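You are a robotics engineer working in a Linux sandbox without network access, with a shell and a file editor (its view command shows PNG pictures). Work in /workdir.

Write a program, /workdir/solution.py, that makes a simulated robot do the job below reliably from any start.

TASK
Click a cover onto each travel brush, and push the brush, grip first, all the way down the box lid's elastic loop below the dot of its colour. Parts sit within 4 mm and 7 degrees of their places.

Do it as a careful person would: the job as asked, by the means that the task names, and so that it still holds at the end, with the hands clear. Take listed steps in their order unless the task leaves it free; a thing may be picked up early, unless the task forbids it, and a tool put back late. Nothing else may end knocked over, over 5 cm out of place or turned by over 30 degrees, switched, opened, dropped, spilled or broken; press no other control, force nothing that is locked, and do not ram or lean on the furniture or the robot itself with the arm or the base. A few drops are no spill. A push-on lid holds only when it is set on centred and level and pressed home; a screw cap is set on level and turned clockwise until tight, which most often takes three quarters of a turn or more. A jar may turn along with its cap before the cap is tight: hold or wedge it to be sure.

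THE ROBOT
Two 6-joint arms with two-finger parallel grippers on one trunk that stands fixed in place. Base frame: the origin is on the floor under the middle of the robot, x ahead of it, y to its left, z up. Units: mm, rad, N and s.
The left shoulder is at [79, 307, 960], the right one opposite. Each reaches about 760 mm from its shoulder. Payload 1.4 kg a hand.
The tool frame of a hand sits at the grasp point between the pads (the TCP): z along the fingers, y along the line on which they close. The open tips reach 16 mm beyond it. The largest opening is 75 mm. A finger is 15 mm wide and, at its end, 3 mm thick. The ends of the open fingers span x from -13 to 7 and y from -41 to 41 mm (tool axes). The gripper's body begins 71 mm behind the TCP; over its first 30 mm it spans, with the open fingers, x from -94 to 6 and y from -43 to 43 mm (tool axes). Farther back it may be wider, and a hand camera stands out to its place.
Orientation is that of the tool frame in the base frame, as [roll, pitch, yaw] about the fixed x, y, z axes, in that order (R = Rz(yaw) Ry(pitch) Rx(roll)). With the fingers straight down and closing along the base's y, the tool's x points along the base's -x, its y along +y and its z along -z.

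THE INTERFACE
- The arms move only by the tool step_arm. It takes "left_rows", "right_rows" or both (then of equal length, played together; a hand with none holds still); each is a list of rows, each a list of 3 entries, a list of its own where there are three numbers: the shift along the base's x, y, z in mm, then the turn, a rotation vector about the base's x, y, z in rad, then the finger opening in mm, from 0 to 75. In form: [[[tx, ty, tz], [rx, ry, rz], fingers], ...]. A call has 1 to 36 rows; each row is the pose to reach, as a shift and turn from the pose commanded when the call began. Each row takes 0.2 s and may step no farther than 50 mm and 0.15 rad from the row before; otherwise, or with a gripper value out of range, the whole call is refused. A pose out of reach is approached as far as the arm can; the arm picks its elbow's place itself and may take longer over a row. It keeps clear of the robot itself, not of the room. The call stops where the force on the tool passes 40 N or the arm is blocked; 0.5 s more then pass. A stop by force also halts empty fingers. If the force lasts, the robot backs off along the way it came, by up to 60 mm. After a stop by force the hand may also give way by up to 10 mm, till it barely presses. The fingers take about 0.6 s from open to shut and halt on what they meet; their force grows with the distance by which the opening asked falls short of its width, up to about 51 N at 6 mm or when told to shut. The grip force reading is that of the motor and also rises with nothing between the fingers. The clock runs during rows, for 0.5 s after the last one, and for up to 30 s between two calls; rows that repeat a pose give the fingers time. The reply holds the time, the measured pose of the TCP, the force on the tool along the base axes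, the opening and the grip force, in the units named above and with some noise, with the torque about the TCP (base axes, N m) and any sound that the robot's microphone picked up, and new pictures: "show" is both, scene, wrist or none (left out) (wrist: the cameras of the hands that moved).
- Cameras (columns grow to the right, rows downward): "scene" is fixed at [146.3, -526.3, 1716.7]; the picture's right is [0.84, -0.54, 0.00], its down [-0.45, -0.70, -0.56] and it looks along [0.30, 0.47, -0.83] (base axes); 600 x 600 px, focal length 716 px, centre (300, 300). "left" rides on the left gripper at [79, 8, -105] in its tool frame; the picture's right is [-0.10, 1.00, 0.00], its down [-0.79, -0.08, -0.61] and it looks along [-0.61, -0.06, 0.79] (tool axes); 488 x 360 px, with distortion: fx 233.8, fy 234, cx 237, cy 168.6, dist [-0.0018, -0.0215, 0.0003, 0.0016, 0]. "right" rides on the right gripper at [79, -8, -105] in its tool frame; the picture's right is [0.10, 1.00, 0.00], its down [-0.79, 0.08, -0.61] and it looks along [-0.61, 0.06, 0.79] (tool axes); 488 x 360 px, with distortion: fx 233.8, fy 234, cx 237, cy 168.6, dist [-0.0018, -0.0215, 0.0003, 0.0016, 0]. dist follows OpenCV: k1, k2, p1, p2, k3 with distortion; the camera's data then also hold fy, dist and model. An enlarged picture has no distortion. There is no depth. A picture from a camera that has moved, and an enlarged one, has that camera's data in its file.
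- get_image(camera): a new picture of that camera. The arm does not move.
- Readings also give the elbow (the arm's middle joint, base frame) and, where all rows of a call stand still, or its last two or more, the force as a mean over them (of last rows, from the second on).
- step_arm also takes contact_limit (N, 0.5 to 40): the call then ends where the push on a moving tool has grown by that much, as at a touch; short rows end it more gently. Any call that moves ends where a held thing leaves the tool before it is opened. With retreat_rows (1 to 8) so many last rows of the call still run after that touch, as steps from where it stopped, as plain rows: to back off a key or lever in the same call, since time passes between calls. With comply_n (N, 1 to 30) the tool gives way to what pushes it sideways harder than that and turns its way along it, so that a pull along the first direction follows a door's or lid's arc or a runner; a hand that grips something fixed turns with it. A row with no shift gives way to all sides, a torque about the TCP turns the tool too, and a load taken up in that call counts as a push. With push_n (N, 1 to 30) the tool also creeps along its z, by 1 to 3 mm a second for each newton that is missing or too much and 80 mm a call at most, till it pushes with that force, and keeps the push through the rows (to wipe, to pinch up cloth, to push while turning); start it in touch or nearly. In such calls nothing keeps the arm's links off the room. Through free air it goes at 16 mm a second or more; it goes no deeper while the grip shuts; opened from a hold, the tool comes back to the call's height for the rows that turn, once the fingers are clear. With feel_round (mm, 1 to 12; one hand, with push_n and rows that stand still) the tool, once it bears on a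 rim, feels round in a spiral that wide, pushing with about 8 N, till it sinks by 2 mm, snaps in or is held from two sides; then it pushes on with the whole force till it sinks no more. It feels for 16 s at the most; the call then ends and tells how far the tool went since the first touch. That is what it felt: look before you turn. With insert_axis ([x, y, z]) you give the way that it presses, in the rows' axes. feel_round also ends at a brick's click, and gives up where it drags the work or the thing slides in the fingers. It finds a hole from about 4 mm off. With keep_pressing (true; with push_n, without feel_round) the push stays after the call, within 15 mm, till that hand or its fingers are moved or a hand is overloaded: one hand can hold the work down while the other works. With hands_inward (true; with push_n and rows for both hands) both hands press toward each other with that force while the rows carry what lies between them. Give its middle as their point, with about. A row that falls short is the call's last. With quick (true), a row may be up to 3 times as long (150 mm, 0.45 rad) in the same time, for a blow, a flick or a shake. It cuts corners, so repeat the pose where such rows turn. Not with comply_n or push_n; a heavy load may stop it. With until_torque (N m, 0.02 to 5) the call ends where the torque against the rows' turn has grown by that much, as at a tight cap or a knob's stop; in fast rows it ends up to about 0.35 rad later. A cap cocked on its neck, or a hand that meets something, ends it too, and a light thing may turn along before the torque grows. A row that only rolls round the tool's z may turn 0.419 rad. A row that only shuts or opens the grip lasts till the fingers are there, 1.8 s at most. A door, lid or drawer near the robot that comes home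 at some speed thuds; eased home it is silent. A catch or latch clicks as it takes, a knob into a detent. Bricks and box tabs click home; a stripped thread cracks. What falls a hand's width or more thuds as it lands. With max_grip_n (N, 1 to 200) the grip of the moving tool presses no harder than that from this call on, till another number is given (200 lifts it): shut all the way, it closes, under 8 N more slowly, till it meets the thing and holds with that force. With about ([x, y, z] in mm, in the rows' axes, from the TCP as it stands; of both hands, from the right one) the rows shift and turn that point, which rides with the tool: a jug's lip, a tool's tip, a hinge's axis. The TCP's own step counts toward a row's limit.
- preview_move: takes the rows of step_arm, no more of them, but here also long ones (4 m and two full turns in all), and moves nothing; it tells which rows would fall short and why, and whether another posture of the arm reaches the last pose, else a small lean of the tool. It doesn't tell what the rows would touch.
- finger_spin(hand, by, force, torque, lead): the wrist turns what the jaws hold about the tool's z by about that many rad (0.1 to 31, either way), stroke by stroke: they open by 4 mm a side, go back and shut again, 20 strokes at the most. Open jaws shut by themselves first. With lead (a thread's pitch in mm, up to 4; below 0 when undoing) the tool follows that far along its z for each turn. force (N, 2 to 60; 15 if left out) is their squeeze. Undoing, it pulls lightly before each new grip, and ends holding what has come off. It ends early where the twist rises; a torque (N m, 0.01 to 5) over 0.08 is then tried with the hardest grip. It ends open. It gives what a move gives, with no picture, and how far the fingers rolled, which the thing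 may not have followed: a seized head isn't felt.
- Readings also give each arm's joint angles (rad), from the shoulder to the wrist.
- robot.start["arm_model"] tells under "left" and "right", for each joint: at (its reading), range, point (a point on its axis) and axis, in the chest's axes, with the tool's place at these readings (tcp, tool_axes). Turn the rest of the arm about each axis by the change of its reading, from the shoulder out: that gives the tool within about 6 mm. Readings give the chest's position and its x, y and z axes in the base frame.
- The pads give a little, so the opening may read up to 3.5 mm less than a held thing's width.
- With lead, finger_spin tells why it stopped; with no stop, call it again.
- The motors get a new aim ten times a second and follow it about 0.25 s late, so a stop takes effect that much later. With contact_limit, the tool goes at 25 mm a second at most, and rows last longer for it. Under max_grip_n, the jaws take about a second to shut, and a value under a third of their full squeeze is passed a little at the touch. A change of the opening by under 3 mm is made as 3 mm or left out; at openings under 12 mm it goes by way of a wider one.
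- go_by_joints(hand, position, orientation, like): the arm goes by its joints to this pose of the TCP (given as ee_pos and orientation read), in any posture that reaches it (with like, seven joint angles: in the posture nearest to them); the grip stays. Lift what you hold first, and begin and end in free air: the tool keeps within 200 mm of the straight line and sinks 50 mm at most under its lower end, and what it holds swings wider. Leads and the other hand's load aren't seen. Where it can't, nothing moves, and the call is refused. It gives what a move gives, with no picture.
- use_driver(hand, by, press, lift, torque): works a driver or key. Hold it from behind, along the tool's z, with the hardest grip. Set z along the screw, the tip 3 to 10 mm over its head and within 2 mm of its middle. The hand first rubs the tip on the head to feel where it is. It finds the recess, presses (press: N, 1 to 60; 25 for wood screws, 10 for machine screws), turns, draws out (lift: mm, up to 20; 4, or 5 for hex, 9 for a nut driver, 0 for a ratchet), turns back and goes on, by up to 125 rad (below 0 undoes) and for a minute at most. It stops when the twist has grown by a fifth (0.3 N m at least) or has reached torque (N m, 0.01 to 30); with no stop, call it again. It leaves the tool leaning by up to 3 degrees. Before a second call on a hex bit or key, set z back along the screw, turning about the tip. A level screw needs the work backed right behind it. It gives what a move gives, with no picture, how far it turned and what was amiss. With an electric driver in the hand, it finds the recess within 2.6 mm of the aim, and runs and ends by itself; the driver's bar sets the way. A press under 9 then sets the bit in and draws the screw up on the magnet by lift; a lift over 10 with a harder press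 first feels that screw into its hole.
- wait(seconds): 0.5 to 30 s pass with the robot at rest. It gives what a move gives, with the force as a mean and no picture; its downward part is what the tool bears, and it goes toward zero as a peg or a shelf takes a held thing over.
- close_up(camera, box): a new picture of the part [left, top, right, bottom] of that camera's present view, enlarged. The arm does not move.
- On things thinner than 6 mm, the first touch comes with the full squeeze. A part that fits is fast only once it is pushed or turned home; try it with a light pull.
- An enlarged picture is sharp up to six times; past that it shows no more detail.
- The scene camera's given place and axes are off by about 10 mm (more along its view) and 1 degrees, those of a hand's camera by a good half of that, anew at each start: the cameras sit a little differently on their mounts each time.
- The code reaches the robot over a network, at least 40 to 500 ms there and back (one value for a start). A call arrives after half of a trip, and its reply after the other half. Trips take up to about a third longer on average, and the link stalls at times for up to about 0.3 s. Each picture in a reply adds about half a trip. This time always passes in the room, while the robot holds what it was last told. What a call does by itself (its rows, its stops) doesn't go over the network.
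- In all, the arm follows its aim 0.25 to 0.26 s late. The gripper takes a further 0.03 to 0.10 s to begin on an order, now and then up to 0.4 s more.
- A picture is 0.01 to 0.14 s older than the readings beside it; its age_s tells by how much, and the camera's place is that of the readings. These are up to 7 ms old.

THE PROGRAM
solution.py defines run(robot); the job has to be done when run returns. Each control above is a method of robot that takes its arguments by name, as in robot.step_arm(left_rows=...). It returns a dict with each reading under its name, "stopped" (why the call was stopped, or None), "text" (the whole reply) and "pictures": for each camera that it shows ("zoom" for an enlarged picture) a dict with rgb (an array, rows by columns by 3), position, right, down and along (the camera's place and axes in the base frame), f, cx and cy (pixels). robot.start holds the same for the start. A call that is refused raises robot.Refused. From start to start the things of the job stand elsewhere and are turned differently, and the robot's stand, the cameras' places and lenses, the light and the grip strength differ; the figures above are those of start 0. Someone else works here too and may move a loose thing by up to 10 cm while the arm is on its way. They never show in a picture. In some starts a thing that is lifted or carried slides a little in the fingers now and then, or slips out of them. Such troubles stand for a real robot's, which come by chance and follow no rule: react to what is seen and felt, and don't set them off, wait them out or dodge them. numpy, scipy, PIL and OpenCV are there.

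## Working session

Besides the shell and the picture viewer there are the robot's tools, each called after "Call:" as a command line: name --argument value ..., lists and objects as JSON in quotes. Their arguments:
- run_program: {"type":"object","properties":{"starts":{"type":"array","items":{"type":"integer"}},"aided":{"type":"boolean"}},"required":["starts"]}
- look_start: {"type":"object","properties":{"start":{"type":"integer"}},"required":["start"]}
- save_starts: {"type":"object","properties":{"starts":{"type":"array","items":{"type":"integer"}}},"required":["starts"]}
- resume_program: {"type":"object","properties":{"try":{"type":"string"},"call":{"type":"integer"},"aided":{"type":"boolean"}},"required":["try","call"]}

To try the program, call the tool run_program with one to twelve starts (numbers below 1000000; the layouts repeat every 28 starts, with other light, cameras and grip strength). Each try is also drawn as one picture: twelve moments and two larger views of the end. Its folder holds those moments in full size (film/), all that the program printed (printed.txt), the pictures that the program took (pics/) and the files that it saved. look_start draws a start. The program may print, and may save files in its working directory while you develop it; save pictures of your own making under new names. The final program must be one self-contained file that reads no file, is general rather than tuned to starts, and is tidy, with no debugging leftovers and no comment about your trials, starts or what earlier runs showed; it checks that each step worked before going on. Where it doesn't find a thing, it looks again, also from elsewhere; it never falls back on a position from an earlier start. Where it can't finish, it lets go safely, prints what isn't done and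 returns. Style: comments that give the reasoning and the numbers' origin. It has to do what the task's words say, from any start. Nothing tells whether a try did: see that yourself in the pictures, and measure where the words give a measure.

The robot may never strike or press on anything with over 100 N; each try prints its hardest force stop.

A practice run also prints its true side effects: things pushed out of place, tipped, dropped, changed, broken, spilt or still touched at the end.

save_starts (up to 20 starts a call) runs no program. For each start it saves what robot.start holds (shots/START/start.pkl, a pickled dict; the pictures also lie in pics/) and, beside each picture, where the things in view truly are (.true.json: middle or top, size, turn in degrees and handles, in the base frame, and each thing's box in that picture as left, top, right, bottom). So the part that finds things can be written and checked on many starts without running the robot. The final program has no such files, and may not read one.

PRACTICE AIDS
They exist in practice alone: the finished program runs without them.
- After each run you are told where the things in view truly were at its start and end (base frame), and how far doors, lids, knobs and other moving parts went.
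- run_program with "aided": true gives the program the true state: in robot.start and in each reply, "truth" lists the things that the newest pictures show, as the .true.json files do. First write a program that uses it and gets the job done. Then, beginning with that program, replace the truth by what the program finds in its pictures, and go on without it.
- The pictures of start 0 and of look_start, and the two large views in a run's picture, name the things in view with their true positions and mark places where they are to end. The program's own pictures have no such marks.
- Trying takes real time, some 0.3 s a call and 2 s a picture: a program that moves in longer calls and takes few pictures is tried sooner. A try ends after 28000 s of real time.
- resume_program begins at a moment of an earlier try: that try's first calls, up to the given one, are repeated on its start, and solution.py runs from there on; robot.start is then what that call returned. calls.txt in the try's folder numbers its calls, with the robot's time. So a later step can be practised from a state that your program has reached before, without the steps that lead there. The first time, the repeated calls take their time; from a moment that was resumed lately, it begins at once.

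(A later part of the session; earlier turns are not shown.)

```bash
cd /workdir && cat src/7_mend.py src/8_run.py; cat dev/build.sh; cat dev/e10.py; cat dev/debug.py
```

```text
# ---------------------------------------------------------------- Putting things right

class Mending(Steps):
    """Steps for a part that has slipped out, sits badly in the fingers or lies amiss in its loop."""

    def ground(self, x, y):
        """Where the axis of a part would be that lies at x, y: on the table, in the box or in its lid."""
        tray, slope = self.frame('tray'), self.est['slope'][0]
        u, v, _ = np.moveaxis(tray.inv()(np.stack([x, y, 0 * x], -1)), -1, 0)
        inside = (abs(v) < 88) & (u > -220) & (u < 180)
        lining = HINGE + u * np.tan(slope) + (FLOOR + RADIUS) / np.cos(slope)
        return np.stack([x, y, tray.p[2] + np.where(inside & (u > 0), lining, RADIUS + 6 * inside)], -1)

    def streaks(self, view):
        """Frames of covers that would explain the streaks of brass in a view from above. Brass is
        yellower than the table and brighter than the box; a cover makes a ridge of 0.2 to 0.5."""
        for frame, bodies in self.obstacles():
            for low, high in bodies:
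                if min(np.subtract(high, low)[:2]) < 100:  # all but the floors
                    view.hide(frame(grid(*zip(low, high))), 2)
        cell = 2.0
        x, y = np.meshgrid(np.arange(150, 700, cell), np.arange(-640, 640, cell))
        uv = view.project(self.ground(x, y))
        seen, brass = view.sees(uv) * 1.0, view.sample(view.tones, uv) @ [0.5, 0, 1]
        soft = lambda image: cv2.GaussianBlur(image, (0, 0), 3)
        brass = np.where(seen, brass, soft(seen * brass) / (soft(seen) + 1e-6))  # a hidden patch is no edge
        i, j = np.meshgrid(*[np.arange(-22, 23) * cell] * 2)
        found = []
        for turn in np.arange(0, 180, 6):
            u, v = i * np.cos(rad(turn)) + j * np.sin(rad(turn)), j * np.cos(rad(turn)) - i * np.sin(rad(turn))
            strips = [(abs(u) < 36) & (abs(v - side) < 4) for side in (0, -12, 12)]
            middle, *flanks = (cv2.filter2D(brass, -1, strip / strip.sum()) for strip in strips)
            shown = cv2.filter2D(seen, -1, strips[0] / strips[0].sum(), borderType=cv2.BORDER_CONSTANT)
            ridge = (middle - np.maximum(*flanks)) * (shown > 0.7)
            found += [(ridge[k], x[k], y[k], turn) for k in peaks(ridge, 0.17)]
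        for *at, turn in apart(found, 45, 3):
            a, b = (self.ground(*(at + d * ahead(turn)[:2])) for d in (-25, 25))
            yield along((a + b) / 2, unit(b - a), -Z) * Pose(-COVER / 2 * Z)

    def recognise(self, guess):
        """The kind and frame of the part that lies about where a cover is guessed, or None. It takes
        a close look to tell the cover's tapered top from its mouth."""
        arm = self.left if guess.p[1] > 40 else self.right
        self.regard(arm, guess(COVER / 2 * Z), 210, steepest=0)
        view, fits = self.view(arm, guess([-GRIP * Z, (COVER + GRIP) * Z]), 15), []
        for kind, pose in itertools.product(('cover', 'covered'), (guess, guess * Pose(COVER * Z, rv(np.pi * X)))):
            fit = fit_part(view, kind, pose, COVER / 2, [3, 4, 8, 0.05, 0.03, 0.001])
            whole = fit.score > 0.66 and fit.share('cover.') > 0.4 and (kind == 'cover' or fit.share('grip') > 0.55)
            if whole and self.room(fit.pose(axis_points(kind, 9))) > 2:  # else it is the edge of a known thing
                fits.append((fit.hits.sum(), kind, fit.pose))
        return max(fits, key=lambda f: f[0])[1:] if fits else None

    def search(self):
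        """Look over the table for a part that lies about, and pick it up. False if there is none."""
        tried = []
        for x, y in itertools.product((300, 390, 220), (-50, 190, -280, -480, 380)):
            arm = self.left if y > 0 else self.right
            self.park(arm.other)
            arm.opening = 75
            self.hover(arm, x, y)
            for guess in self.streaks(self.view(arm)):
                if all(norm(guess.p - p) > 15 for p in tried):
                    tried.append(guess.p)
                    found = self.recognise(guess)
                    if found and self.pick_up(*found):
                        return True
        return False

    def pick_up(self, kind, part):
        """Take a lying part with the side grip, if a hand can. A grip of the left hand, or one the
        wrong way round, serves only to lay the part down where the right hand can take it well."""
        for sign, arm, roll, angle in itertools.product((1, -1), (self.right, self.left), (0, 10, -10, 20, -20),
                                                        (90, 100, 80, 110, 70, 120)):
            seat, faced = side_seat(sign * angle), along(part.p, part.R[:, 2], -sign * Z) * Pose(R=rv(Z * rad(roll)))
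            goal = faced * seat.inv()
            if self.fits(arm, [goal + 10 * Z, goal.back(30), goal.back(70), goal + 80 * Z], 1, OPEN):
                self.park(arm.other)
                self.approach(arm, kind, faced, seat, 70)
                arm.line(arm.pose() + 80 * Z, 6)
                return True
        return False

    def lay_down(self, arm):
        """Put the held part into the box, where it cannot roll off, as flat and as low as the grip
        allows, and with its top away from the right arm."""
        spot = self.frame('tray')([-75, 0, 6 + RADIUS + 1])
        self.park(arm.other)
        for rise, tilt, turn, side in itertools.product((0, 15, 40), range(90, -46, -15), (0, 30, -30, 75, -75), (0, 180)):
            part = Pose(spot, rv(Z * rad(self.right.heading(spot) + turn)) @ rv(Y * rad(tilt)) @ rv(Z * rad(side)))
            part = part * Pose(-np.mean(ENDS[arm.load]) * Z)
            goal = (part + Z * (rise + spot[2] - part(axis_points(arm.load))[:, 2].min())) * arm.seat.inv()
            if self.fits(arm, [goal + 5 * Z, goal + 60 * Z], 3, OPEN):
                self.travel(arm, goal + 60 * Z)
                arm.line(goal, 5)
                return self.let_go(arm, 70 * Z, 22)
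        raise Trouble(f'the {arm.hand} hand cannot lay its part down')

    def take_out(self, k):
        """Draw a brush that lies amiss back out of its loop, to be pushed in anew."""
        arm, seat = self.right, self.seat_for(k)
        self.park(self.left)
        self.approach(arm, 'covered', self.frame('lid') * self.in_lid(k, self.butts[k], FLOOR + RADIUS), seat, 70)
        for n, step in ((FLOOR + RADIUS + 1, 2.5), (30, 8)):
            arm.retreat = self.at_loop(k, 52, n, arm.seat)
            arm.line(arm.retreat, step)
        arm.retreat, self.holds['lid'][k] = None, None


# ---------------------------------------------------------------- The whole job

class Job(Mending):
    def __init__(self, robot):
        super().__init__(robot)
        self.uncalibrated = [self.left, self.right]
        self.setbacks = 0  # troubles since the work last got on
        self.lost = 0  # parts that were searched for in vain

    def missing(self):
        """How many of the four covers are neither in a known place nor in a hand."""
        placed = [kind for kinds in self.holds.values() for kind in kinds if kind != 'brush']
        return 4 - sum(map(bool, placed + [self.left.load, self.right.load]))

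    def prepare(self):
        """Find out whatever is not known, at the start and after a trouble."""
        while self.uncalibrated:
            self.calibrate(self.uncalibrated[0])
            self.uncalibrated.pop(0)
        for name in self.NAMES:
            if name not in self.known:
                self.find(name)
        for name in self.NAMES:
            if name in self.unsure and not (name == 'pegs' and self.right.load):  # the left hand is too far off
                self.take_stock(name)

    def carry_on(self, arm):
        """Take the part in this hand on to its next stage. A grip of the right hand that will not do
        for that is changed by way of the left one, any other by laying the part down."""
        fit = self.check_load(arm)
        angle, height = slant(arm.seat), held_at(arm.seat)
        by_top = 0 < angle < 65 and height > 35 and (arm is self.left or arm.load == 'cover')
        by_side = 55 < angle < 135 and height < 35 and arm is self.right
        if self.setbacks >= 5 or not (by_top or by_side):
            return self.lay_down(arm)
        if arm.load == 'cover':
            return self.set_cover(arm) if by_top else self.hand_over(arm, top_seat(25))
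        k = self.loop_for(fit.view.colour(fit.pose(np.outer(np.arange(-34, -4), Z))))
        if self.holds['lid'][k]:
            raise Trouble("the loop of the brush's colour is taken")
        if by_top:
            self.hand_over(arm, self.seat_for(k))
        elif height > 0 and self.reaches_loop(k, arm.seat, 0.07):  # lower down, the fingers would meet the loop
            self.push_in(k)
        else:
            self.hand_over(arm, top_seat(25))

    def step(self):
        """Do the next thing that the state of the work calls for; False when nothing is left."""
        if self.right.load or self.left.load:
            self.carry_on(self.right if self.right.load else self.left)
        elif 'amiss' in self.holds['lid']:
            self.take_out(self.holds['lid'].index('amiss'))
        elif self.missing() > self.lost:
            self.lost += not self.search()
        elif 'covered' in self.holds['stand']:
            self.take_cover()
        elif self.brushes() and any(self.holds['pegs']):
            self.fetch_cover()
        else:
            return False
        return True

    def regroup(self):
        """After a trouble: open a hand that holds nothing, back out of tight places, doubt the stock."""
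        self.unsure = set(self.NAMES)
        for arm in (self.left, self.right):
            if arm.load:
                arm.grip(0)
            if arm.empty or not arm.load:
                arm.load = None
                arm.grip(max(arm.opening, OPEN))
        for arm in (self.left, self.right):
            retreat, arm.retreat = arm.retreat, None
            if retreat:
                arm.line(retreat, 5)

    def attempt(self, action, *arguments):
        """Whether the action came off."""
        try:
            action(*arguments)
        except (Trouble, self.robot.Refused) as why:
            print('Trouble:', why)
            return False
        return True

    def work(self):
        """A smooth job takes about 20 steps; the limits only keep a hopeless one from going on for ever."""
        for _ in range(100):
            try:
                if self.setbacks:
                    self.regroup()
                self.prepare()
                if not self.step():
                    return
                self.setbacks = 0
            except (Trouble, self.robot.Refused) as why:
                print('Trouble:', why)
                self.setbacks += 1
                if self.setbacks == 9:
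                    return

    def finish(self):
        """Put down what is still held, take the hands away and tell how the job stands."""
        if self.setbacks:
            self.attempt(self.regroup)
        for arm in (self.left, self.right):
            if arm.load and not self.attempt(self.lay_down, arm):
                print(f'The {arm.hand} hand keeps its part, for want of a safe place.')
            self.attempt(self.park, arm)
        undone = [str(4 - k) for k in (3, 2, 1, 0) if self.holds['lid'][k] != 'home']
        if undone:
            print(f"Not done: no covered brush is home in loop {', '.join(undone)} (from the left).")
        elif 'lid' in self.unsure:
            print('Not done: all brushes were pushed in, but the last look at the loops failed.')
        else:
            print('Done: a covered brush of the right colour was seen at the bottom of each loop.')


def run(robot):
    job = Job(robot)
    job.work()
    job.finish()
#!/bin/bash
# build.sh [exp.py] : sources + debug + experiment -> solution.py ; build.sh final : sources only
cd /workdir
if [ "$1" = final ]; then cat src/[1-9]*.py > solution.py; else cat src/[1-9]*.py dev/debug.py "$@" > solution.py; fi
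python3 -m py_compile solution.py
# injected troubles
N = {}
def nth(name):
    N[name] = N.get(name, 0) + 1; return N[name]
def shift(g, name, d): g.est.x[g.est.slices[name]] += d; log('## shifted', name, d)
def drop(arm):
    log('## drop', arm.hand, arm.load, arm.part().p.round(0)); arm.grip(20); arm.send([arm.command] * 5); arm.opening = 0; raise Trouble('injected slip')
def b_fetch(g):
    if nth('fetch') == 2: shift(g, 'pegs', [50, 60, 0.1])
patch(Job, 'fetch_cover', before=b_fetch)
def b_set(g, arm):
    if arm is g.right:
        n = nth('set')
        if n == 1: shift(g, 'stand', [-60, 70, -0.1])
        if n == 4: g.travel(arm, arm.pose() + [-40, 50, 10]); drop(arm)
patch(Job, 'set_cover', before=b_set)
def b_app(g, arm, kind, *a):
    if arm is g.right and g.left.load == 'covered' and nth('app') == 2: drop(g.left)
patch(Job, 'approach', before=b_app)
def b_push(g, k):
    if nth('push') == 4: shift(g, 'lid', [40, -50, 0.05])
patch(Job, 'push_in', before=b_push)
_ph = Job.push_home
def push_home(g, k, level):
    if nth('home') > 1: return _ph(g, k, level)
    arm = g.right
    for u in (36, 26, 17): arm.line(g.at_loop(k, u, level, arm.seat), 2)
    arm.send([arm.q] * 3); g.holds['lid'][k] = 'home'; g.unsure.add('lid'); log('## short push')
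    g.let_go(arm, g.frame('lid').R @ [-10, 0, 55], 24)
Job.push_home = push_home
patch(Job, 'recognise', after=lambda s, r, g: log('## guess', g(40 * Z).round(0), r and (r[0], r[1](40 * Z).round(0), r[1].R[:, 2].round(2))))
patch(Job, 'pick_up', after=lambda s, r, *a: log('## pick_up', r))
def _st(s, view): D.wide = view
patch(Job, 'streaks', before=lambda s, view: (save('wide', view.rgb), dump('wide', view)))


# ================= DEBUG (development only) =================
import pickle, time, builtins, sys, traceback
np.set_printoptions(precision=2, suppress=True, linewidth=200)
_log = open('log.txt', 'w')
def log(*a):
    builtins.print(*a, file=_log, flush=True)
class D: count = 0; calls = 0; last = None; truth = None; job = None; tag = ''; keep = False
def print(*a):
    builtins.print(*a); log('PRINT', f'c{D.calls}', *a)
def overlay(view, model, pose, scale=1.5):
    im = cv2.resize(view.rgb, None, fx=scale, fy=scale, interpolation=cv2.INTER_CUBIC).copy()
    fr = cv2.resize(view.free, im.shape[1::-1], interpolation=cv2.INTER_NEAREST)
    cv2.drawContours(im, cv2.findContours(fr, cv2.RETR_LIST, cv2.CHAIN_APPROX_NONE)[0], -1, (0, 160, 255), 1)
    if model is not None:
        P, uv, n, tag = trace(view, model, pose)
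        if len(P):
            d, g = seek(view, uv, n, 2)
            for p, dd, gg in zip(uv, d, g):
                cv2.circle(im, tuple(((p + .5) * scale * 8 - 4).astype(int)), 9, (0, 255, 0) if abs(dd) < 1.2 and gg > .04 else (255, 0, 255), -1, cv2.LINE_AA, 3)
    return im
def save(name, im):
    D.count += 1
    cv2.imwrite(f'{D.count:03d}_{name}.jpg', np.ascontiguousarray(im[..., ::-1]), [1, 88])
def dump(name, view, **more):
    g = D.job
    pickle.dump(dict(pic=dict(rgb=view.rgb, f=view.f, cx=view.centre[0] + .5, cy=view.centre[1] + .5), p=view.cam.p, R=view.cam.R, free=view.free,
                     x=g.est.x, holds={k: list(v) for k, v in g.holds.items()}, hues=list(g.hues), **more), open(f'{D.count:03d}_{name}.pkl', 'wb'))
def report(name, views, model, fit, pose, about):
    save(name, np.hstack([overlay(v, model, fit.pose) for v in views]))
    if fit.score < 0.55 or D.keep: dump(name, views[0], fp=fit.pose.p, fR=fit.pose.R, pp=pose.p, pR=pose.R)
    moved = fit.pose.minus(pose, about) @ np.kron(np.eye(2), pose.R) * [1, 1, 1, 57, 57, 57]
    log(f'   [{D.count:03d} c{D.calls}] {name} score {fit.score:.2f} n {len(fit.hits)} at', fit.pose.p.round(1), 'sd', np.sqrt(np.diag(fit.cov))[:3].round(1), 'moved', moved.round(1), *['%s %.2f' % (t[0], fit.share(*t)) for t in (('cover',), ('grip',), ('ends', 'cover.', 'grip.', 'seam')) if 'cover' in name])
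_locate = locate
def locate(views, model, pose, about, *a, **k):
    fit = _locate(views, model, pose, about, *a, **k)
    f = sys._getframe(1)
    if f.f_code.co_name in ('sight', 'calibrate'): report(f.f_locals.get('name', 'fingers'), views, model, fit, pose, about)
    return fit
_fit_part = fit_part
def fit_part(view, kind, pose, height, deviations, low=-GRIP):
    fit = _fit_part(view, kind, pose, height, deviations, low)
    if sys._getframe(1).f_code.co_name == 'measure' or sys._getframe(1).f_code.co_name == 'recognise' and fit.share('cover') > 0.45: report(kind + (str(fit.variant) if kind == 'brush' else ''), [view], lambda s: draw_part(s, kind, low, fit.variant), fit, pose, height * Z)
    return fit
def patch(cls, name, before=None, after=None):
    f = getattr(cls, name)
    def w(self, *a, **k):
        if before: before(self, *a, **k)
        r = f(self, *a, **k)
        if after: after(self, r, *a, **k)
        return r
    setattr(cls, name, w)
def _called(self, r, name, **k):
    D.job = self; D.calls += 1
    if 'left_ee_pos' in r: D.last = r
    if r.get('truth'): D.truth = r['truth']
    if r.get('stopped'): log('   STOP', D.calls, r['stopped'])
    for s in r['text'].split('\n'):
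        if any(w in s.lower() for w in ('click', 'sound', 'thud', 'short', 'slid', 'slip', 'heard')): log('   TEXT', D.calls, s[:300])
patch(Rig, 'call', after=_called)
def _brief(g): return ' '.join(''.join('-' if not x else {'covered': 'C'}.get(x, x[0]) for x in g.holds[n]) for n in ('pegs', 'stand', 'lid'))
for _n in ('fetch_cover', 'set_cover', 'take_cover', 'click', 'hand_over', 'push_in', 'take_stock', 'find', 'regroup', 'pick_up', 'search', 'lay_down', 'take_out', 'approach', 'finish'):
    if hasattr(Job, _n):
        patch(Job, _n, before=lambda s, *a, n=_n, **k: log(f'== {n} c{D.calls} t{D.last["clock"] if D.last else 0}', *[getattr(x, 'hand', x) for x in a if not isinstance(x, Pose)], _brief(s)))
patch(Rig, 'check_load', after=lambda s, r, arm: log('      seat', arm.hand, 'h %.1f' % held_at(arm.seat), arm.seat(held_at(arm.seat) * Z).round(1), 'slant %.1f' % slant(arm.seat), 'gap', arm.gap))
patch(Steps, 'take_top', before=lambda s, arm, name, k, seat, heading: log('      take_top', name, k, 'slant %.0f heading %.0f' % (slant(seat), heading)))
patch(Steps, 'loop_for', after=lambda s, r, c: log('      hue %.0f ->' % np.degrees(hue(c)), r, c))
def _stock(s, r, *a):
    fit, k = a[-2:]; name = a[0] if len(a) == 3 else 'lid'
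    D.row = (D.row if k else []) + [r]
    if k == 3: dump('stock_' + name, fit.view, fp=fit.pose.p, fR=fit.pose.R); log('      STOCK', name, D.row, 'expected' if D.row == s.holds[name] else 'SURPRISE', s.butts if name == 'lid' else '')
patch(Steps, 'read_loop', after=_stock); patch(Steps, 'read_place', after=_stock)
def _line(arm, r, goal, *a, **k):
    n = sys._getframe(2).f_code.co_name
    F = np.array(r[arm.hand + '_contact_force'])
    if n == 'push_home':
        lid = arm.rig.frame('lid'); log(f'      c{D.calls} push aim', lid.inv()((goal * arm.seat)(-GRIP * Z)).round(1), 'at', lid.inv()(arm.part()(-GRIP * Z)).round(1), 'F', (F @ lid.R).round(0))
    if n in ('set_cover', 'lift', 'pick_up'): log(f'      c{D.calls} {n} off', arm.pose().minus(goal, arm.seat.p if arm.load else (0, 0, 0))[:3].round(1), 'F', F)
patch(Arm, 'line', after=_line)
def _dip(tag, ref):
    def show(arm, r, *a, **k):
        f = sys._getframe(2)
        if f.f_code.co_name == 'catch_tip': log(f'      c{D.calls} dip', tag, (arm.pose().minus(f.f_locals[ref], arm.seat.p)[:3] @ rv(Z * rad(arm.heading(arm.pose().p)))).round(1))
    return show
_follow, _settled = _dip('off', 'end'), _dip('from', 'start')
patch(Arm, 'follow', after=_follow); patch(Arm, 'settle', after=_settled)
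def scene(g, name, P=(400, 0, 800), size=750):
    c = g.robot.start['pictures']['scene']; d = np.array(P) - c['position']; z = d @ c['along']
    u = c['cx'] + c['f'] * (d @ c['right']) / z; v = c['cy'] + c['f'] * (d @ c['down']) / z; h = min(300, size / 2 * c['f'] / z)
    u = np.clip(u, h, 600 - h); v = np.clip(v, h, 600 - h)
    save(name, g.call('close_up', camera='scene', box=[float(x) for x in (u - h, v - h, u + h, v + h)])['pictures']['zoom']['rgb'])
def _trouble(g):
    scene(g, 'trouble')
    for arm in (g.left, g.right): save('trouble_' + arm.hand, overlay(arm.look(), None, None))
patch(Job, 'regroup', before=_trouble)
```

```bash
cd /workdir && dev/build.sh dev/e10.py && cp -r src src_ctx7a && echo built && cat dev/res.py && ls
```

```text
built
import sys,glob,re
for d in sorted(glob.glob(f'/workdir/runs/{sys.argv[1]}*')):
    print(d.split('/')[-1]); step=''
    for l in open(d+'/log.txt'):
        if l.startswith('=='): step=' '.join(l.split()[1:3])
        if any(w in l for w in ('PRINT','STOP','Error','SURPRISE')) or ('TEXT' in l and 'heard: snap' not in l): print('  ',step,'|',l.strip()[:170])
        m=re.search(r'\[(\d+) c\d+\] (\S+) score (\S+).*moved \[(.*)\]',l)
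        if m and len(sys.argv)>2 and m[2]!='fingers' and 'find' not in step:
            v=[abs(float(x)) for x in m[4].split()]; big=m[2] in ('stand','pegs','lid')
            if float(m[3])<0.6 and max(v)>0.3 or max(v[:3])>(18 if big else 7 if 'approach' in step else 3.5) or max(v[3:])>4: print('  ',step,'|',m[1],m[2],m[3],m[4])
__pycache__
dev
pics
runs
shots
solution.py
src
src_ctx3
src_ctx5a
src_ctx6a
src_ctx7a
start0
```

Call:
run_program --starts '[6,1,3]'

```text
start 6: the program ran to its end; ended at 599 s after 390 calls; force stops 0; side effects: pc label feed is still touched; picture: runs/030_start6/film.png
truly, at the start (base frame, mm): walnut sketch box middle [340.0, 10.0, 760.0], turned -90.0 degrees; red travel brush middle [405.0, 228.0, 798.0], turned -68.0 degrees; yellow travel brush middle [375.0, 303.0, 799.0], turned -68.0 degrees; green travel brush middle [420.0, 191.0, 800.0], turned -68.0 degrees; blue travel brush middle [390.0, 266.0, 801.0], turned -68.0 degrees; brass travel cover middle [373.0, -164.0, 798.0], turned -86.0 degrees; brass travel cover middle [376.0, -204.0, 798.0], turned -86.0 degrees; brass travel cover middle [379.0, -244.0, 798.0], turned -86.0 degrees; brass travel cover middle [382.0, -283.0, 798.0], turned -86.0 degrees; blue brush loop middle [482.0, -41.0, 795.0], slid to -0.0 (shut 0.0, open 3.0); green brush loop middle [482.0, -7.0, 795.0], slid to -0.0 (shut 0.0, open 3.0); cover peg block middle [378.0, -224.0, 759.0], turned -86.0 degrees; red brush loop middle [482.0, 61.0, 795.0], slid to -0.0 (shut 0.0, open 3.0); yellow brush loop middle [482.0, 27.0, 795.0], slid to -0.0 (shut 0.0, open 3.0); drilled brush stand middle [398.0, 247.0, 757.0], turned -68.0 degrees; walnut box lid middle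 [547.0, 10.0, 832.0], turned to 145.0 degrees (shut 0.0, open 145.0)
truly, at the end (base frame, mm): walnut sketch box middle [341.0, 9.0, 760.0], turned -90.0 degrees; red travel brush middle [406.0, 229.0, 798.0], turned -69.0 degrees; yellow travel brush middle [501.0, 28.0, 806.0], turned -129.0 degrees; green travel brush middle [420.0, 191.0, 800.0], turned -68.0 degrees; blue travel brush middle [325.0, -19.0, 767.0], turned -27.0 degrees; brass travel cover middle [531.0, 27.0, 827.0], turned -100.0 degrees; brass travel cover middle [320.0, -51.0, 779.0], turned -12.0 degrees; brass travel cover middle [379.0, -243.0, 798.0], turned -86.0 degrees; brass travel cover middle [382.0, -283.0, 798.0], turned -86.0 degrees; label feeder middle [616.0, 595.0, 777.0], turned -90.0 degrees; label middle [566.0, 595.0, 815.0], turned -90.0 degrees; cover peg block middle [378.0, -223.0, 759.0], turned -86.0 degrees; teal mailer tuck flap middle [755.0, 955.0, 741.0], turned to -0.0 degrees (shut 90.0, open 0.0); blue brush loop middle [484.0, -41.0, 795.0], slid to -0.0 (shut 0.0, open 3.0); first toggle clip middle [520.0, -545.0, 773.0], turned to 115.0 degrees (shut 0.0, open 115.0); green brush loop middle [483.0, -7.0, 795.0], slid to -0.0 (shut 0.0, open 3.0)
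truly, parts that move: blue brush loop slides from 0 (shut) to 3 (open) mm: -0 at the start, -0 to -0 on the way, -0 at the end; green brush loop slides from 0 (shut) to 3 (open) mm: -0 at the start, -0 to -0 on the way, -0 at the end; red brush loop slides from 0 (shut) to 3 (open) mm: -0 at the start, -0 to -0 on the way, -0 at the end; yellow brush loop slides from 0 (shut) to 3 (open) mm: -0 at the start, -0 to 0.6 on the way, 0.1 at the end; walnut box lid turns from 0 (shut) to 145 (open) degrees: 145 at the start, 145 to 145 on the way, 145 at the end; first toggle clip turns from 0 (shut) to 115 (open) degrees: 115 at the start, 115 to 115 on the way, 115 at the end; third toggle clip turns from 0 (shut) to 115 (open) degrees: 115 at the start, 115 to 115 on the way, 115 at the end; teal mailer right inner wall turns from 90 (shut) to 0 (open) degrees: 0 at the start, 0 to 0 on the way, 0 at the end
Trouble: the brush stand is not where it was
Trouble: the peg block is not where it was
Trouble: injected slip
Trouble: the left arm cannot reach
Trouble: the left hand cannot get a view
Trouble: the left hand cannot get a view
Trouble: the left hand cannot get a view
Trouble: the left hand cannot get a view
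Trouble: the left hand cannot get a view
Trouble: the left hand cannot get a view
Trouble: the left hand cannot get a view
Trouble: the left arm cannot reach
Not done: no covered brush is home in loop 1, 3, 4 (from the left).

start 1: the program ran to its end; ended at 1164 s after 527 calls; force stops 0; side effects: tb cover2 on the floor; picture: runs/030_start1/film.png
truly, at the start (base frame, mm): walnut sketch box middle [340.0, -140.0, 760.0], turned -90.0 degrees; red travel brush middle [395.0, 63.0, 798.0], turned -77.0 degrees; yellow travel brush middle [378.0, 141.0, 799.0], turned -77.0 degrees; green travel brush middle [404.0, 24.0, 800.0], turned -77.0 degrees; blue travel brush middle [386.0, 102.0, 801.0], turned -77.0 degrees; brass travel cover middle [349.0, -319.0, 798.0], turned -86.0 degrees; brass travel cover middle [352.0, -359.0, 798.0], turned -86.0 degrees; brass travel cover middle [355.0, -399.0, 798.0], turned -86.0 degrees; brass travel cover middle [358.0, -439.0, 798.0], turned -86.0 degrees; cover peg block middle [353.0, -379.0, 759.0], turned -86.0 degrees; blue brush loop middle [482.0, -191.0, 795.0], slid to -0.0 (shut 0.0, open 3.0); green brush loop middle [482.0, -157.0, 795.0], slid to -0.0 (shut 0.0, open 3.0); yellow brush loop middle [482.0, -123.0, 795.0], slid to -0.0 (shut 0.0, open 3.0); walnut box lid middle [547.0, -140.0, 832.0], turned to 145.0 degrees (shut 0.0, open 145.0); label middle [566.0, 445.0, 815.0], turned -90.0 degrees; red brush loop middle [482.0, -89.0, 795.0], slid to -0.0 (shut 0.0, open 3.0)
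truly, at the end (base frame, mm): walnut sketch box middle [340.0, -140.0, 760.0], turned -90.0 degrees; red travel brush middle [499.0, -88.0, 805.0], turned -112.0 degrees; yellow travel brush middle [500.0, -122.0, 806.0], turned -111.0 degrees; green travel brush middle [404.0, 24.0, 800.0], turned -77.0 degrees; blue travel brush middle [600.0, -514.0, 746.0], turned 28.0 degrees; brass travel cover middle [531.0, -123.0, 827.0], turned -99.0 degrees; brass travel cover middle [608.0, -633.0, 746.0], turned -112.0 degrees; brass travel cover middle [530.0, -89.0, 827.0], turned -72.0 degrees; cover peg block middle [353.0, -379.0, 759.0], turned -85.0 degrees; blue brush loop middle [483.0, -191.0, 795.0], slid to -0.0 (shut 0.0, open 3.0); green brush loop middle [483.0, -157.0, 795.0], slid to -0.0 (shut 0.0, open 3.0); yellow brush loop middle [482.0, -123.0, 795.0], slid to 0.1 (shut 0.0, open 3.0); walnut box lid middle [548.0, -140.0, 832.0], turned to 145.0 degrees (shut 0.0, open 145.0); red brush loop middle [482.0, -89.0, 795.0], slid to 0.1 (shut 0.0, open 3.0); label middle [566.0, 445.0, 815.0], turned -90.0 degrees; drilled brush stand middle [391.0, 82.0, 757.0], turned -77.0 degrees
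truly, parts that move: blue brush loop slides from 0 (shut) to 3 (open) mm: -0 at the start, -0 to -0 on the way, -0 at the end; green brush loop slides from 0 (shut) to 3 (open) mm: -0 at the start, -0 to -0 on the way, -0 at the end; yellow brush loop slides from 0 (shut) to 3 (open) mm: -0 at the start, -0 to 1 on the way, 0.1 at the end; walnut box lid turns from 0 (shut) to 145 (open) degrees: 145 at the start, 145 to 145 on the way, 145 at the end; red brush loop slides from 0 (shut) to 3 (open) mm: -0 at the start, -0 to 0.7 on the way, 0.1 at the end; teal mailer right inner wall turns from 90 (shut) to 0 (open) degrees: 0 at the start, 0 to 0 on the way, 0 at the end; teal mailer right wall top turns from 90 (shut) to 0 (open) degrees: 0 at the start, 0 to 0 on the way, 0 at the end; teal mailer right back ear turns from 90 (shut) to 0 (open) degrees: 0 at the start, 0 to 0 on the way, 0 at the end
Trouble: the brush stand is not where it was
Trouble: the peg block is not where it was
Trouble: injected slip
Trouble: injected slip
Not done: no covered brush is home in loop 3, 4 (from the left).

start 3: the program ran to its end; ended at 1837 s after 855 calls; force stops 0; side effects: tb cover1 on the floor; tb blue on the floor; picture: runs/030_start3/film.png
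truly, at the start (base frame, mm): walnut sketch box middle [440.0, -40.0, 760.0], turned -90.0 degrees; red travel brush middle [520.0, 174.0, 798.0], turned -82.0 degrees; yellow travel brush middle [509.0, 253.0, 799.0], turned -82.0 degrees; green travel brush middle [526.0, 134.0, 800.0], turned -82.0 degrees; blue travel brush middle [514.0, 213.0, 801.0], turned -82.0 degrees; brass travel cover middle [443.0, -213.0, 798.0], turned -76.0 degrees; brass travel cover middle [453.0, -251.0, 798.0], turned -76.0 degrees; brass travel cover middle [462.0, -290.0, 798.0], turned -76.0 degrees; brass travel cover middle [472.0, -329.0, 798.0], turned -76.0 degrees; cover peg block middle [458.0, -271.0, 759.0], turned -76.0 degrees; drilled brush stand middle [517.0, 194.0, 757.0], turned -82.0 degrees; red brush loop middle [582.0, 11.0, 795.0], slid to -0.0 (shut 0.0, open 3.0); blue brush loop middle [582.0, -91.0, 795.0], slid to -0.0 (shut 0.0, open 3.0); green brush loop middle [582.0, -57.0, 795.0], slid to -0.0 (shut 0.0, open 3.0); yellow brush loop middle [582.0, -23.0, 795.0], slid to -0.0 (shut 0.0, open 3.0); walnut box lid middle [647.0, -40.0, 832.0], turned to 145.0 degrees (shut 0.0, open 145.0)
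truly, at the end (base frame, mm): walnut sketch box middle [440.0, -41.0, 760.0], turned -89.0 degrees; red travel brush middle [599.0, 12.0, 805.0], turned -130.0 degrees; yellow travel brush middle [600.0, -22.0, 806.0], turned -130.0 degrees; green travel brush middle [527.0, 134.0, 800.0], turned -74.0 degrees; brass travel cover middle [630.0, -23.0, 827.0], turned -96.0 degrees; brass travel cover middle [198.0, -269.0, 6.0], turned -90.0 degrees; brass travel cover middle [424.0, -239.0, 798.0], turned -76.0 degrees; brass travel cover middle [630.0, 12.0, 827.0], turned -94.0 degrees; cover peg block middle [457.0, -271.0, 759.0], turned -76.0 degrees; drilled brush stand middle [518.0, 193.0, 757.0], turned -81.0 degrees; blue brush loop middle [583.0, -90.0, 795.0], slid to -0.0 (shut 0.0, open 3.0)
truly, parts that move: red brush loop slides from 0 (shut) to 3 (open) mm: -0 at the start, -0 to 2.5 on the way, 0.1 at the end; blue brush loop slides from 0 (shut) to 3 (open) mm: -0 at the start, -0 to -0 on the way, -0 at the end; green brush loop slides from 0 (shut) to 3 (open) mm: -0 at the start, -0 to -0 on the way, -0 at the end; yellow brush loop slides from 0 (shut) to 3 (open) mm: -0 at the start, -0 to 2.5 on the way, 0.1 at the end; walnut box lid turns from 0 (shut) to 145 (open) degrees: 145 at the start, 145 to 145 on the way, 145 at the end; first toggle clip turns from 0 (shut) to 115 (open) degrees: 115 at the start, 115 to 115 on the way, 115 at the end; third toggle clip turns from 0 (shut) to 115 (open) degrees: 115 at the start, 115 to 115 on the way, 115 at the end; second toggle clip turns from 0 (shut) to 115 (open) degrees: 115 at the start, 115 to 115 on the way, 115 at the end
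Trouble: the brush stand is not where it was
Trouble: the peg block is not where it was
Trouble: injected slip
Trouble: the right hand cannot get a view
Trouble: injected slip
Trouble: the right hand gripped nothing
Trouble: the right hand cannot get a view
Trouble: the right hand cannot get a view
Not done: no covered brush is home in loop 3, 4 (from the left).
```

```bash
cd /workdir && grep -n "## drop" runs/030_start6/log.txt; awk '/## drop/{p=1} p' runs/030_start6/log.txt | cut -c1-200 | head -80; sed -n '330,392p' runs/030_start6/calls.txt | cut -c1-200
```

```text
250:## drop left covered [325. -26. 975.]
## drop left covered [325. -26. 975.]
   TEXT 327 heard: thud
PRINT c328 Trouble: injected slip
== regroup c331 t511.6 cc-- bb-- --h-
== take_stock c334 t517.0 stand cc-- bb-- --h-
   [108 c336] stand score 0.82 n 201 at [401.5 242.6 740.7] sd [0.5 0.2 0.7] moved [ 0.6  0.4 -0.1  0.1  0.1 -0.1]
      STOCK stand ['brush', 'brush', None, None] expected 
== take_stock c336 t520.9 pegs cc-- bb-- --h-
   [109 c339] pegs score 0.91 n 224 at [ 376.1 -230.3  739.8] sd [0.4 0.1 0.4] moved [-1.7 -1.  -0.9 -0.4  0.5  0.2]
      STOCK pegs ['cover', 'cover', None, None] expected 
== take_stock c339 t529.7 lid cc-- bb-- --h-
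   [110 c341] lid score 0.88 n 294 at [453.9   3.9 780.3] sd [0.3 0.2 0.5] moved [ 1.1  0.6 -1.   0.5 -0.2  0.1]
      hue 46 -> 2 [188. 146.  26.]
      STOCK lid [None, None, 'home', None] expected [np.float64(31.1), np.float64(33.1), np.float64(8.1), np.float64(26.1)]
== search c341 t536.3 cc-- bb-- --h-
   [112 c345] cover score 0.55 n 128 at [319.6 -90.6 752.4] sd [0.2 0.5 1.6] moved [ 0.1 10.4 -0.8  5.6 -0.1 -0. ] cover 0.64 grip 0.00 ends 0.50
   [113 c345] cover score 0.46 n 128 at [314.3 -18.6 752.9] sd [0.1 0.4 1.7] moved [ -0.2 -19.3   8.6  -0.5  -0.   -0. ] cover 0.55 grip 0.00 ends 0.33
   [114 c345] covered score 0.46 n 198 at [321.5 -70.8 753.8] sd [0.5 3.8 2.4] moved [-1.3  8.7 19.   5.5 -0.3 -0. ] cover 0.70 grip 0.39 ends 0.03
   [115 c345] covered score 0.61 n 198 at [326.6 -19.7 751.7] sd [0.2 0.3 1.6] moved [  0.9 -11.2   9.5   5.5  -0.2  -0. ] cover 0.61 grip 0.77 ends 0.56
## guess [334. -50. 753.] None
## guess [684. 636. 747.] None
PRINT c350 Trouble: the left arm cannot reach
== regroup c353 t562.2 cc-- bb-- --h-
== take_stock c355 t566.3 stand cc-- bb-- --h-
PRINT c355 Trouble: the left hand cannot get a view
== regroup c358 t566.3 cc-- bb-- --h-
== take_stock c360 t570.9 stand cc-- bb-- --h-
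PRINT c360 Trouble: the left hand cannot get a view
== regroup c363 t570.9 cc-- bb-- --h-
== take_stock c365 t575.6 stand cc-- bb-- --h-
PRINT c365 Trouble: the left hand cannot get a view
== regroup c368 t575.6 cc-- bb-- --h-
== take_stock c370 t580.2 stand cc-- bb-- --h-
PRINT c370 Trouble: the left hand cannot get a view
== regroup c373 t580.2 cc-- bb-- --h-
== take_stock c375 t584.9 stand cc-- bb-- --h-
PRINT c375 Trouble: the left hand cannot get a view
== regroup c378 t584.9 cc-- bb-- --h-
== take_stock c380 t589.6 stand cc-- bb-- --h-
PRINT c380 Trouble: the left hand cannot get a view
== regroup c383 t589.6 cc-- bb-- --h-
== take_stock c385 t594.2 stand cc-- bb-- --h-
PRINT c385 Trouble: the left hand cannot get a view
== finish c385 t594.2 cc-- bb-- --h-
== regroup c388 t594.2 cc-- bb-- --h-
PRINT c390 Trouble: the left arm cannot reach
PRINT c390 Not done: no covered brush is home in loop 1, 3, 4 (from the left).
330 511.7 s close_up
331 511.9 s close_up
332 513.7 s step_arm
333 515.5 s step_arm
334 517.0 s step_arm
335 520.9 s step_arm
336 520.9 s close_up
337 526.5 s step_arm
338 529.7 s step_arm
339 529.7 s close_up
340 536.3 s step_arm
341 536.4 s close_up
342 540.2 s step_arm
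343 540.3 s close_up
344 545.1 s step_arm
345 545.2 s close_up
346 550.0 s step_arm
347 553.7 s step_arm
348 553.7 s close_up
349 562.2 s step_arm
350 562.3 s close_up
351 562.8 s close_up
352 562.9 s close_up
353 563.0 s close_up
354 564.7 s step_arm
355 566.3 s step_arm
356 567.5 s close_up
357 567.6 s close_up
358 567.7 s close_up
359 569.3 s step_arm
360 570.9 s step_arm
361 572.1 s close_up
362 572.2 s close_up
363 572.4 s close_up
364 574.0 s step_arm
365 575.6 s step_arm
366 576.8 s close_up
367 576.9 s close_up
368 577.0 s close_up
369 578.6 s step_arm
370 580.2 s step_arm
371 581.4 s close_up
372 581.5 s close_up
373 581.7 s close_up
374 583.3 s step_arm
375 584.9 s step_arm
376 586.1 s close_up
377 586.2 s close_up
378 586.3 s close_up
379 588.0 s step_arm
380 589.6 s step_arm
381 590.8 s close_up
382 590.9 s close_up
383 591.0 s close_up
384 592.7 s step_arm
385 594.2 s step_arm
386 595.5 s close_up
387 595.6 s close_up
388 595.8 s close_up
389 597.4 s step_arm
390 599.0 s step_arm
```

View /workdir/runs/030_start6/film.png

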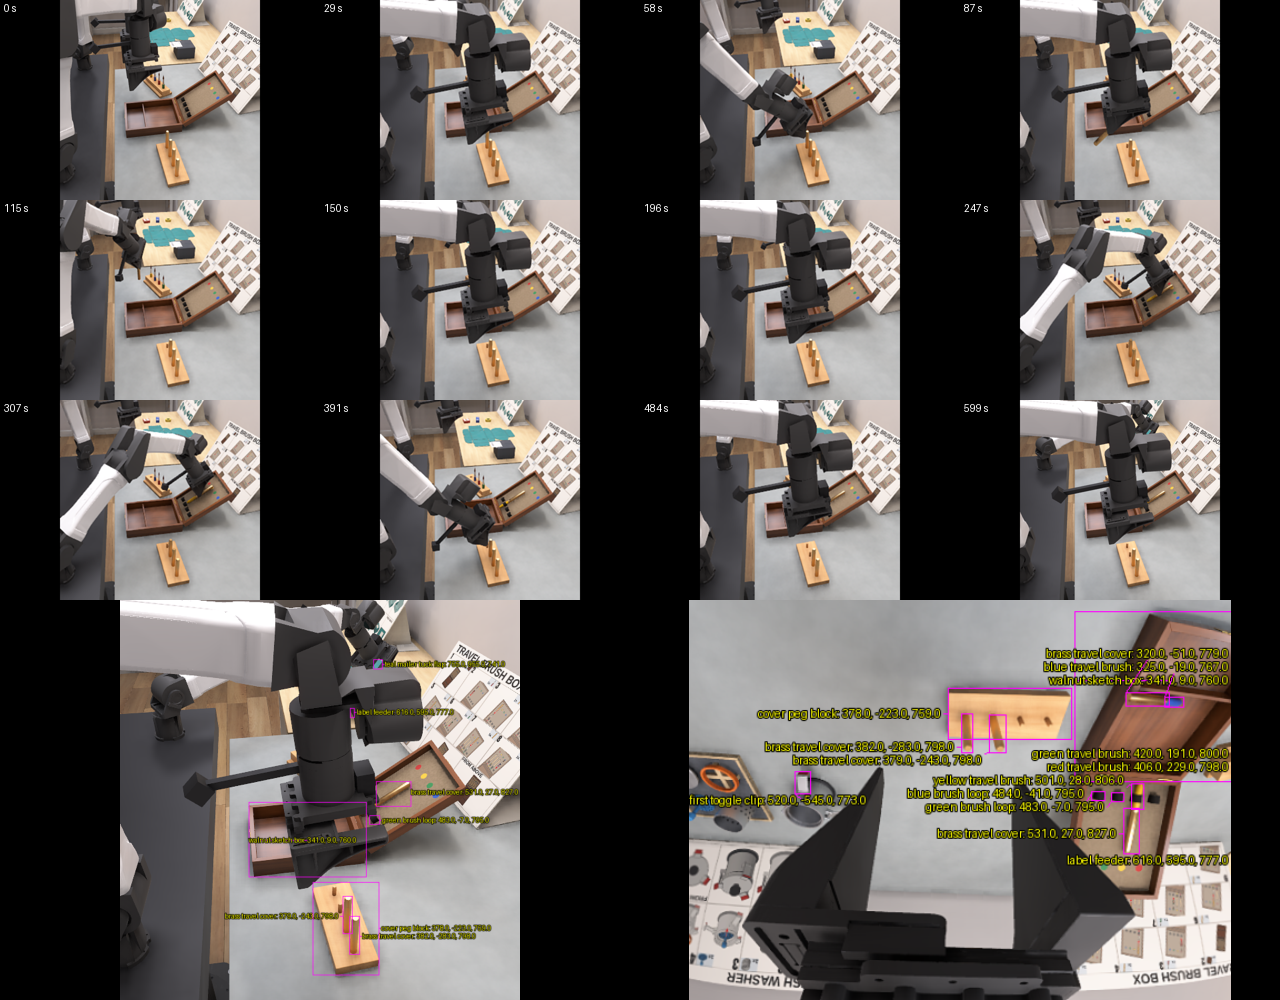

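```bash
cd /workdir && for s in 1 3; do echo "######## $s"; awk '/## drop/{p=1} p' runs/030_start$s/log.txt | grep -E "##|PRINT|TEXT|^== |STOCK.*SURPR|covered? score" | grep -v "heard: snap" | cut -c1-170 | awk '/== (fetch_cover|set_cover|take_cover|hand_over|push_in)/{q=1} /== (search|regroup|approach|pick_up)|##/{q=0} !(q && /score/)' | grep -v "score 0.[0-5]" | head -90; done
```

```text
######## 1
## drop left covered [328. -28. 978.]
   TEXT 266 heard: pop, thud, thud, thud, thud
PRINT c267 Trouble: injected slip
== regroup c270 t511.5 cc-- bb-- --h-
== take_stock c273 t518.9 stand cc-- bb-- --h-
== take_stock c275 t523.0 pegs cc-- bb-- --h-
== take_stock c278 t533.7 lid cc-- bb-- --h-
== search c280 t540.2 cc-- bb-- --h-
## guess [648. 580. 748.] None
## guess [ 594. -104.  869.] None
## guess [ 586. -630.  748.] ('cover', array([ 599., -639.,  747.]), array([-0.91,  0.42,  0.01]))
== pick_up c296 t592.6 cover cc-- bb-- --h-
## pick_up False
## guess [696. 364. 748.] None
## guess [620. 512. 748.] None
## guess [ 600. -158.  874.] None
## guess [616. 456. 748.] None
== fetch_cover c339 t725.6 cc-- bb-- --h-
## drop right cover [ 312. -349.  883.]
   TEXT 358 heard: thud, thud, thud
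PRINT c359 Trouble: injected slip
== regroup c362 t762.6 c--- bb-- --h-
== take_stock c365 t770.1 stand c--- bb-- --h-
== take_stock c368 t778.2 pegs c--- bb-- --h-
== take_stock c371 t788.9 lid c--- bb-- --h-
== search c373 t795.4 c--- bb-- --h-
## guess [648. 578. 748.] None
## guess [ 594. -104.  869.] None
## guess [ 586. -630.  748.] ('cover', array([ 599., -639.,  747.]), array([-0.91,  0.42,  0.01]))
== pick_up c389 t849.7 cover c--- bb-- --h-
## pick_up False
## guess [618. 512. 748.] None
## guess [696. 366. 748.] None
## guess [ 600. -158.  874.] None
## guess [614. 456. 748.] None
== fetch_cover c432 t981.7 c--- bb-- --h-
== set_cover c449 t1011.7 right ---- bb-- --h-
== take_cover c465 t1042.7 ---- bC-- --h-
== click c477 t1065.8 1 ---- bb-- --h-
== hand_over c488 t1082.6 left ---- b--- --h-
== approach c490 t1088.5 right covered 90 ---- b--- --h-
   [173 c492] covered score 0.72 n 198 at [322.8 -26.3 974.7] sd [0.5 0.9 0.8] moved [ 0.2  0.   0.7  0.3 -0.1 -0. ] cover 0.71 grip 0.96 ends 0.59
   [174 c494] covered score 0.72 n 198 at [322.3 -27.2 975.6] sd [0.3 0.6 0.6] moved [-1.3 -0.2 -0.2  0.   0.1  0. ] cover 0.72 grip 0.96 ends 0.59
   [175 c497] covered score 0.70 n 198 at [322.4 -27.4 975.6] sd [0.3 0.5 0.4] moved [-0.1 -0.2 -0.1  0.1  0.   0. ] cover 0.68 grip 0.91 ends 0.64
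   [176 c502] covered score 0.76 n 86 at [322.  -27.1 975.6] sd [0.3 0.5 0.4] moved [0.1 0.1 0.  0.1 0.3 0. ] cover 0.51 grip 0.91 ends 0.90
== push_in c502 t1113.9 3 ---- b--- --h-
== take_stock c524 t1154.7 lid ---- b--- --hh
== finish c526 t1159.4 ---- b--- --hh
PRINT c527 Not done: no covered brush is home in loop 3, 4 (from the left).
######## 3
## drop left covered [361. -28. 973.]
   TEXT 322 heard: thud, thud
PRINT c323 Trouble: injected slip
== regroup c326 t547.1 cc-- bb-- --h-
== take_stock c329 t553.4 stand cc-- bb-- --h-
== take_stock c331 t557.3 pegs cc-- bb-- --h-
== take_stock c334 t566.7 lid cc-- bb-- --h-
== search c336 t572.5 cc-- bb-- --h-
## guess [278. -28. 745.] None
## guess [ 684. -596.  745.] None
## guess [ 278. -144.  745.] None
## guess [682. -26. 857.] None
## guess [688. -20. 861.] None
## guess [684. 636. 745.] None
## guess [268.  74. 745.] None
PRINT c388 Trouble: the right hand cannot get a view
== regroup c391 t728.4 cc-- bb-- --h-
== take_stock c393 t734.0 stand cc-- bb-- --h-
== take_stock c396 t741.2 pegs cc-- bb-- --h-
== take_stock c399 t750.3 lid cc-- bb-- --h-
== search c401 t756.1 cc-- bb-- --h-
## guess [674.   2. 852.] None
   [144 c413] covered score 0.73 n 192 at [281.9 -73.3 744. ] sd [0.2 1.4 2. ] moved [ 1.  -5.3 -3.3 -0.9  0.1 -0. ] cover 0.95 grip 0.82 ends 0.00
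   [145 c413] covered score 0.76 n 198 at [280.7   2.8 743.7] sd [0.2 1.1 1.9] moved [ 1.1  5.4  7.2 -0.9 -0.2  0. ] cover 0.94 grip 0.87 ends 0.31
## guess [276. -30. 745.] None
## guess [ 684. -594.  745.] None
## guess [ 278. -164.  745.] None
## guess [688. -18. 861.] None
## guess [680. -26. 855.] None
## guess [684. 636. 745.] None
## guess [ 684. -596.  745.] None
== fetch_cover c459 t928.4 cc-- bb-- --h-
## drop right cover [ 432. -231.  877.]
   TEXT 477 heard: thud
PRINT c478 Trouble: injected slip
== regroup c481 t963.1 c--- bb-- --h-
== take_stock c484 t969.4 stand c--- bb-- --h-
== take_stock c487 t978.5 pegs c--- bb-- --h-
== take_stock c490 t988.0 lid c--- bb-- --h-
== search c492 t993.7 c--- bb-- --h-
## guess [678.   0. 854.] None
   [178 c504] covered score 0.72 n 198 at [281.4 -40.6 742.3] sd [0.2 0.3 2.1] moved [ 2.5 -4.8 27.4 -0.8 -0.1  0. ] cover 0.89 grip 0.80 ends 0.31
   [179 c504] covered score 0.73 n 198 at [280.8   3.8 742. ] sd [0.2 1.1 1.9] moved [ 2.6  5.3  8.2 -0.8 -0.4  0. ] cover 0.89 grip 0.82 ends 0.30
## guess [276. -28. 745.] ('cover', array([281.,  -0., 744.]), array([-0.01,  1.  ,  0.  ]))
== pick_up c504 t1027.3 cover c--- bb-- --h-
== approach c504 t1027.3 right cover 70 c--- bb-- --h-
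PRINT c511 Trouble: the right hand gripped nothing
== regroup c514 t1038.3 c--- bb-- --h-
== take_stock c517 t1045.5 stand c--- bb-- --h-
== take_stock c520 t1055.6 pegs c--- bb-- --h-
== take_stock c523 t1065.3 lid c--- bb-- --h-
== search c525 t1071.3 c--- bb-- --h-
   [194 c535] covered score 0.70 n 198 at [281.6 -61.4 744.2] sd [0.2 0.9 1.9] moved [ 0.6 -4.9  8.6 -0.9 -0.2  0. ] cover 0.93 grip 0.80 ends 0.05
   [195 c535] covered score 0.75 n 198 at [280.5   5.3 744.5] sd [0.2 1.2 1.9] moved [ 0.5  5.2  4.7 -0.9  0.1  0. ] cover 0.94 grip 0.84 ends 0.28
## guess [276. -30. 745.] None
## guess [ 684. -594.  745.] None
## guess [ 278. -156.  745.] None
## guess [678. -26. 854.] None
## guess [688. -20. 861.] None
## guess [684. 636. 745.] None
## guess [ 684. -596.  745.] None
PRINT c577 Trouble: the right hand cannot get a view
== regroup c580 t1225.7 c--- bb-- --h-
== take_stock c582 t1230.8 stand c--- bb-- --h-
== take_stock c585 t1240.6 pegs c--- bb-- --h-
== take_stock c588 t1250.0 lid c--- bb-- --h-
== search c590 t1255.8 c--- bb-- --h-
## guess [678.   2. 855.] None
## guess [276. -26. 745.] None
## guess [ 684. -592.  745.] None
## guess [ 276. -144.  745.] None
## guess [676. -26. 853.] None
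## guess [684. 636. 745.] None
PRINT c640 Trouble: the right hand cannot get a view
== regroup c643 t1404.0 c--- bb-- --h-
== take_stock c645 t1409.7 stand c--- bb-- --h-
== take_stock c648 t1417.0 pegs c--- bb-- --h-
== take_stock c651 t1426.6 lid c--- bb-- --h-
== search c653 t1432.3 c--- bb-- --h-
## guess [676.   2. 853.] None
## guess [276. -26. 745.] None
## guess [ 276. -146.  745.] None
## guess [ 684. -592.  745.] None
## guess [680. -26. 855.] None
## guess [684. 636. 745.] None
## guess [ 684. -594.  745.] None
== fetch_cover c708 t1599.2 c--- bb-- --h-
== set_cover c727 t1630.3 right ---- bb-- --h-
== take_cover c748 t1666.3 ---- Cb-- --h-
== set_cover c772 t1702.3 left ---- bb-- --h-
```

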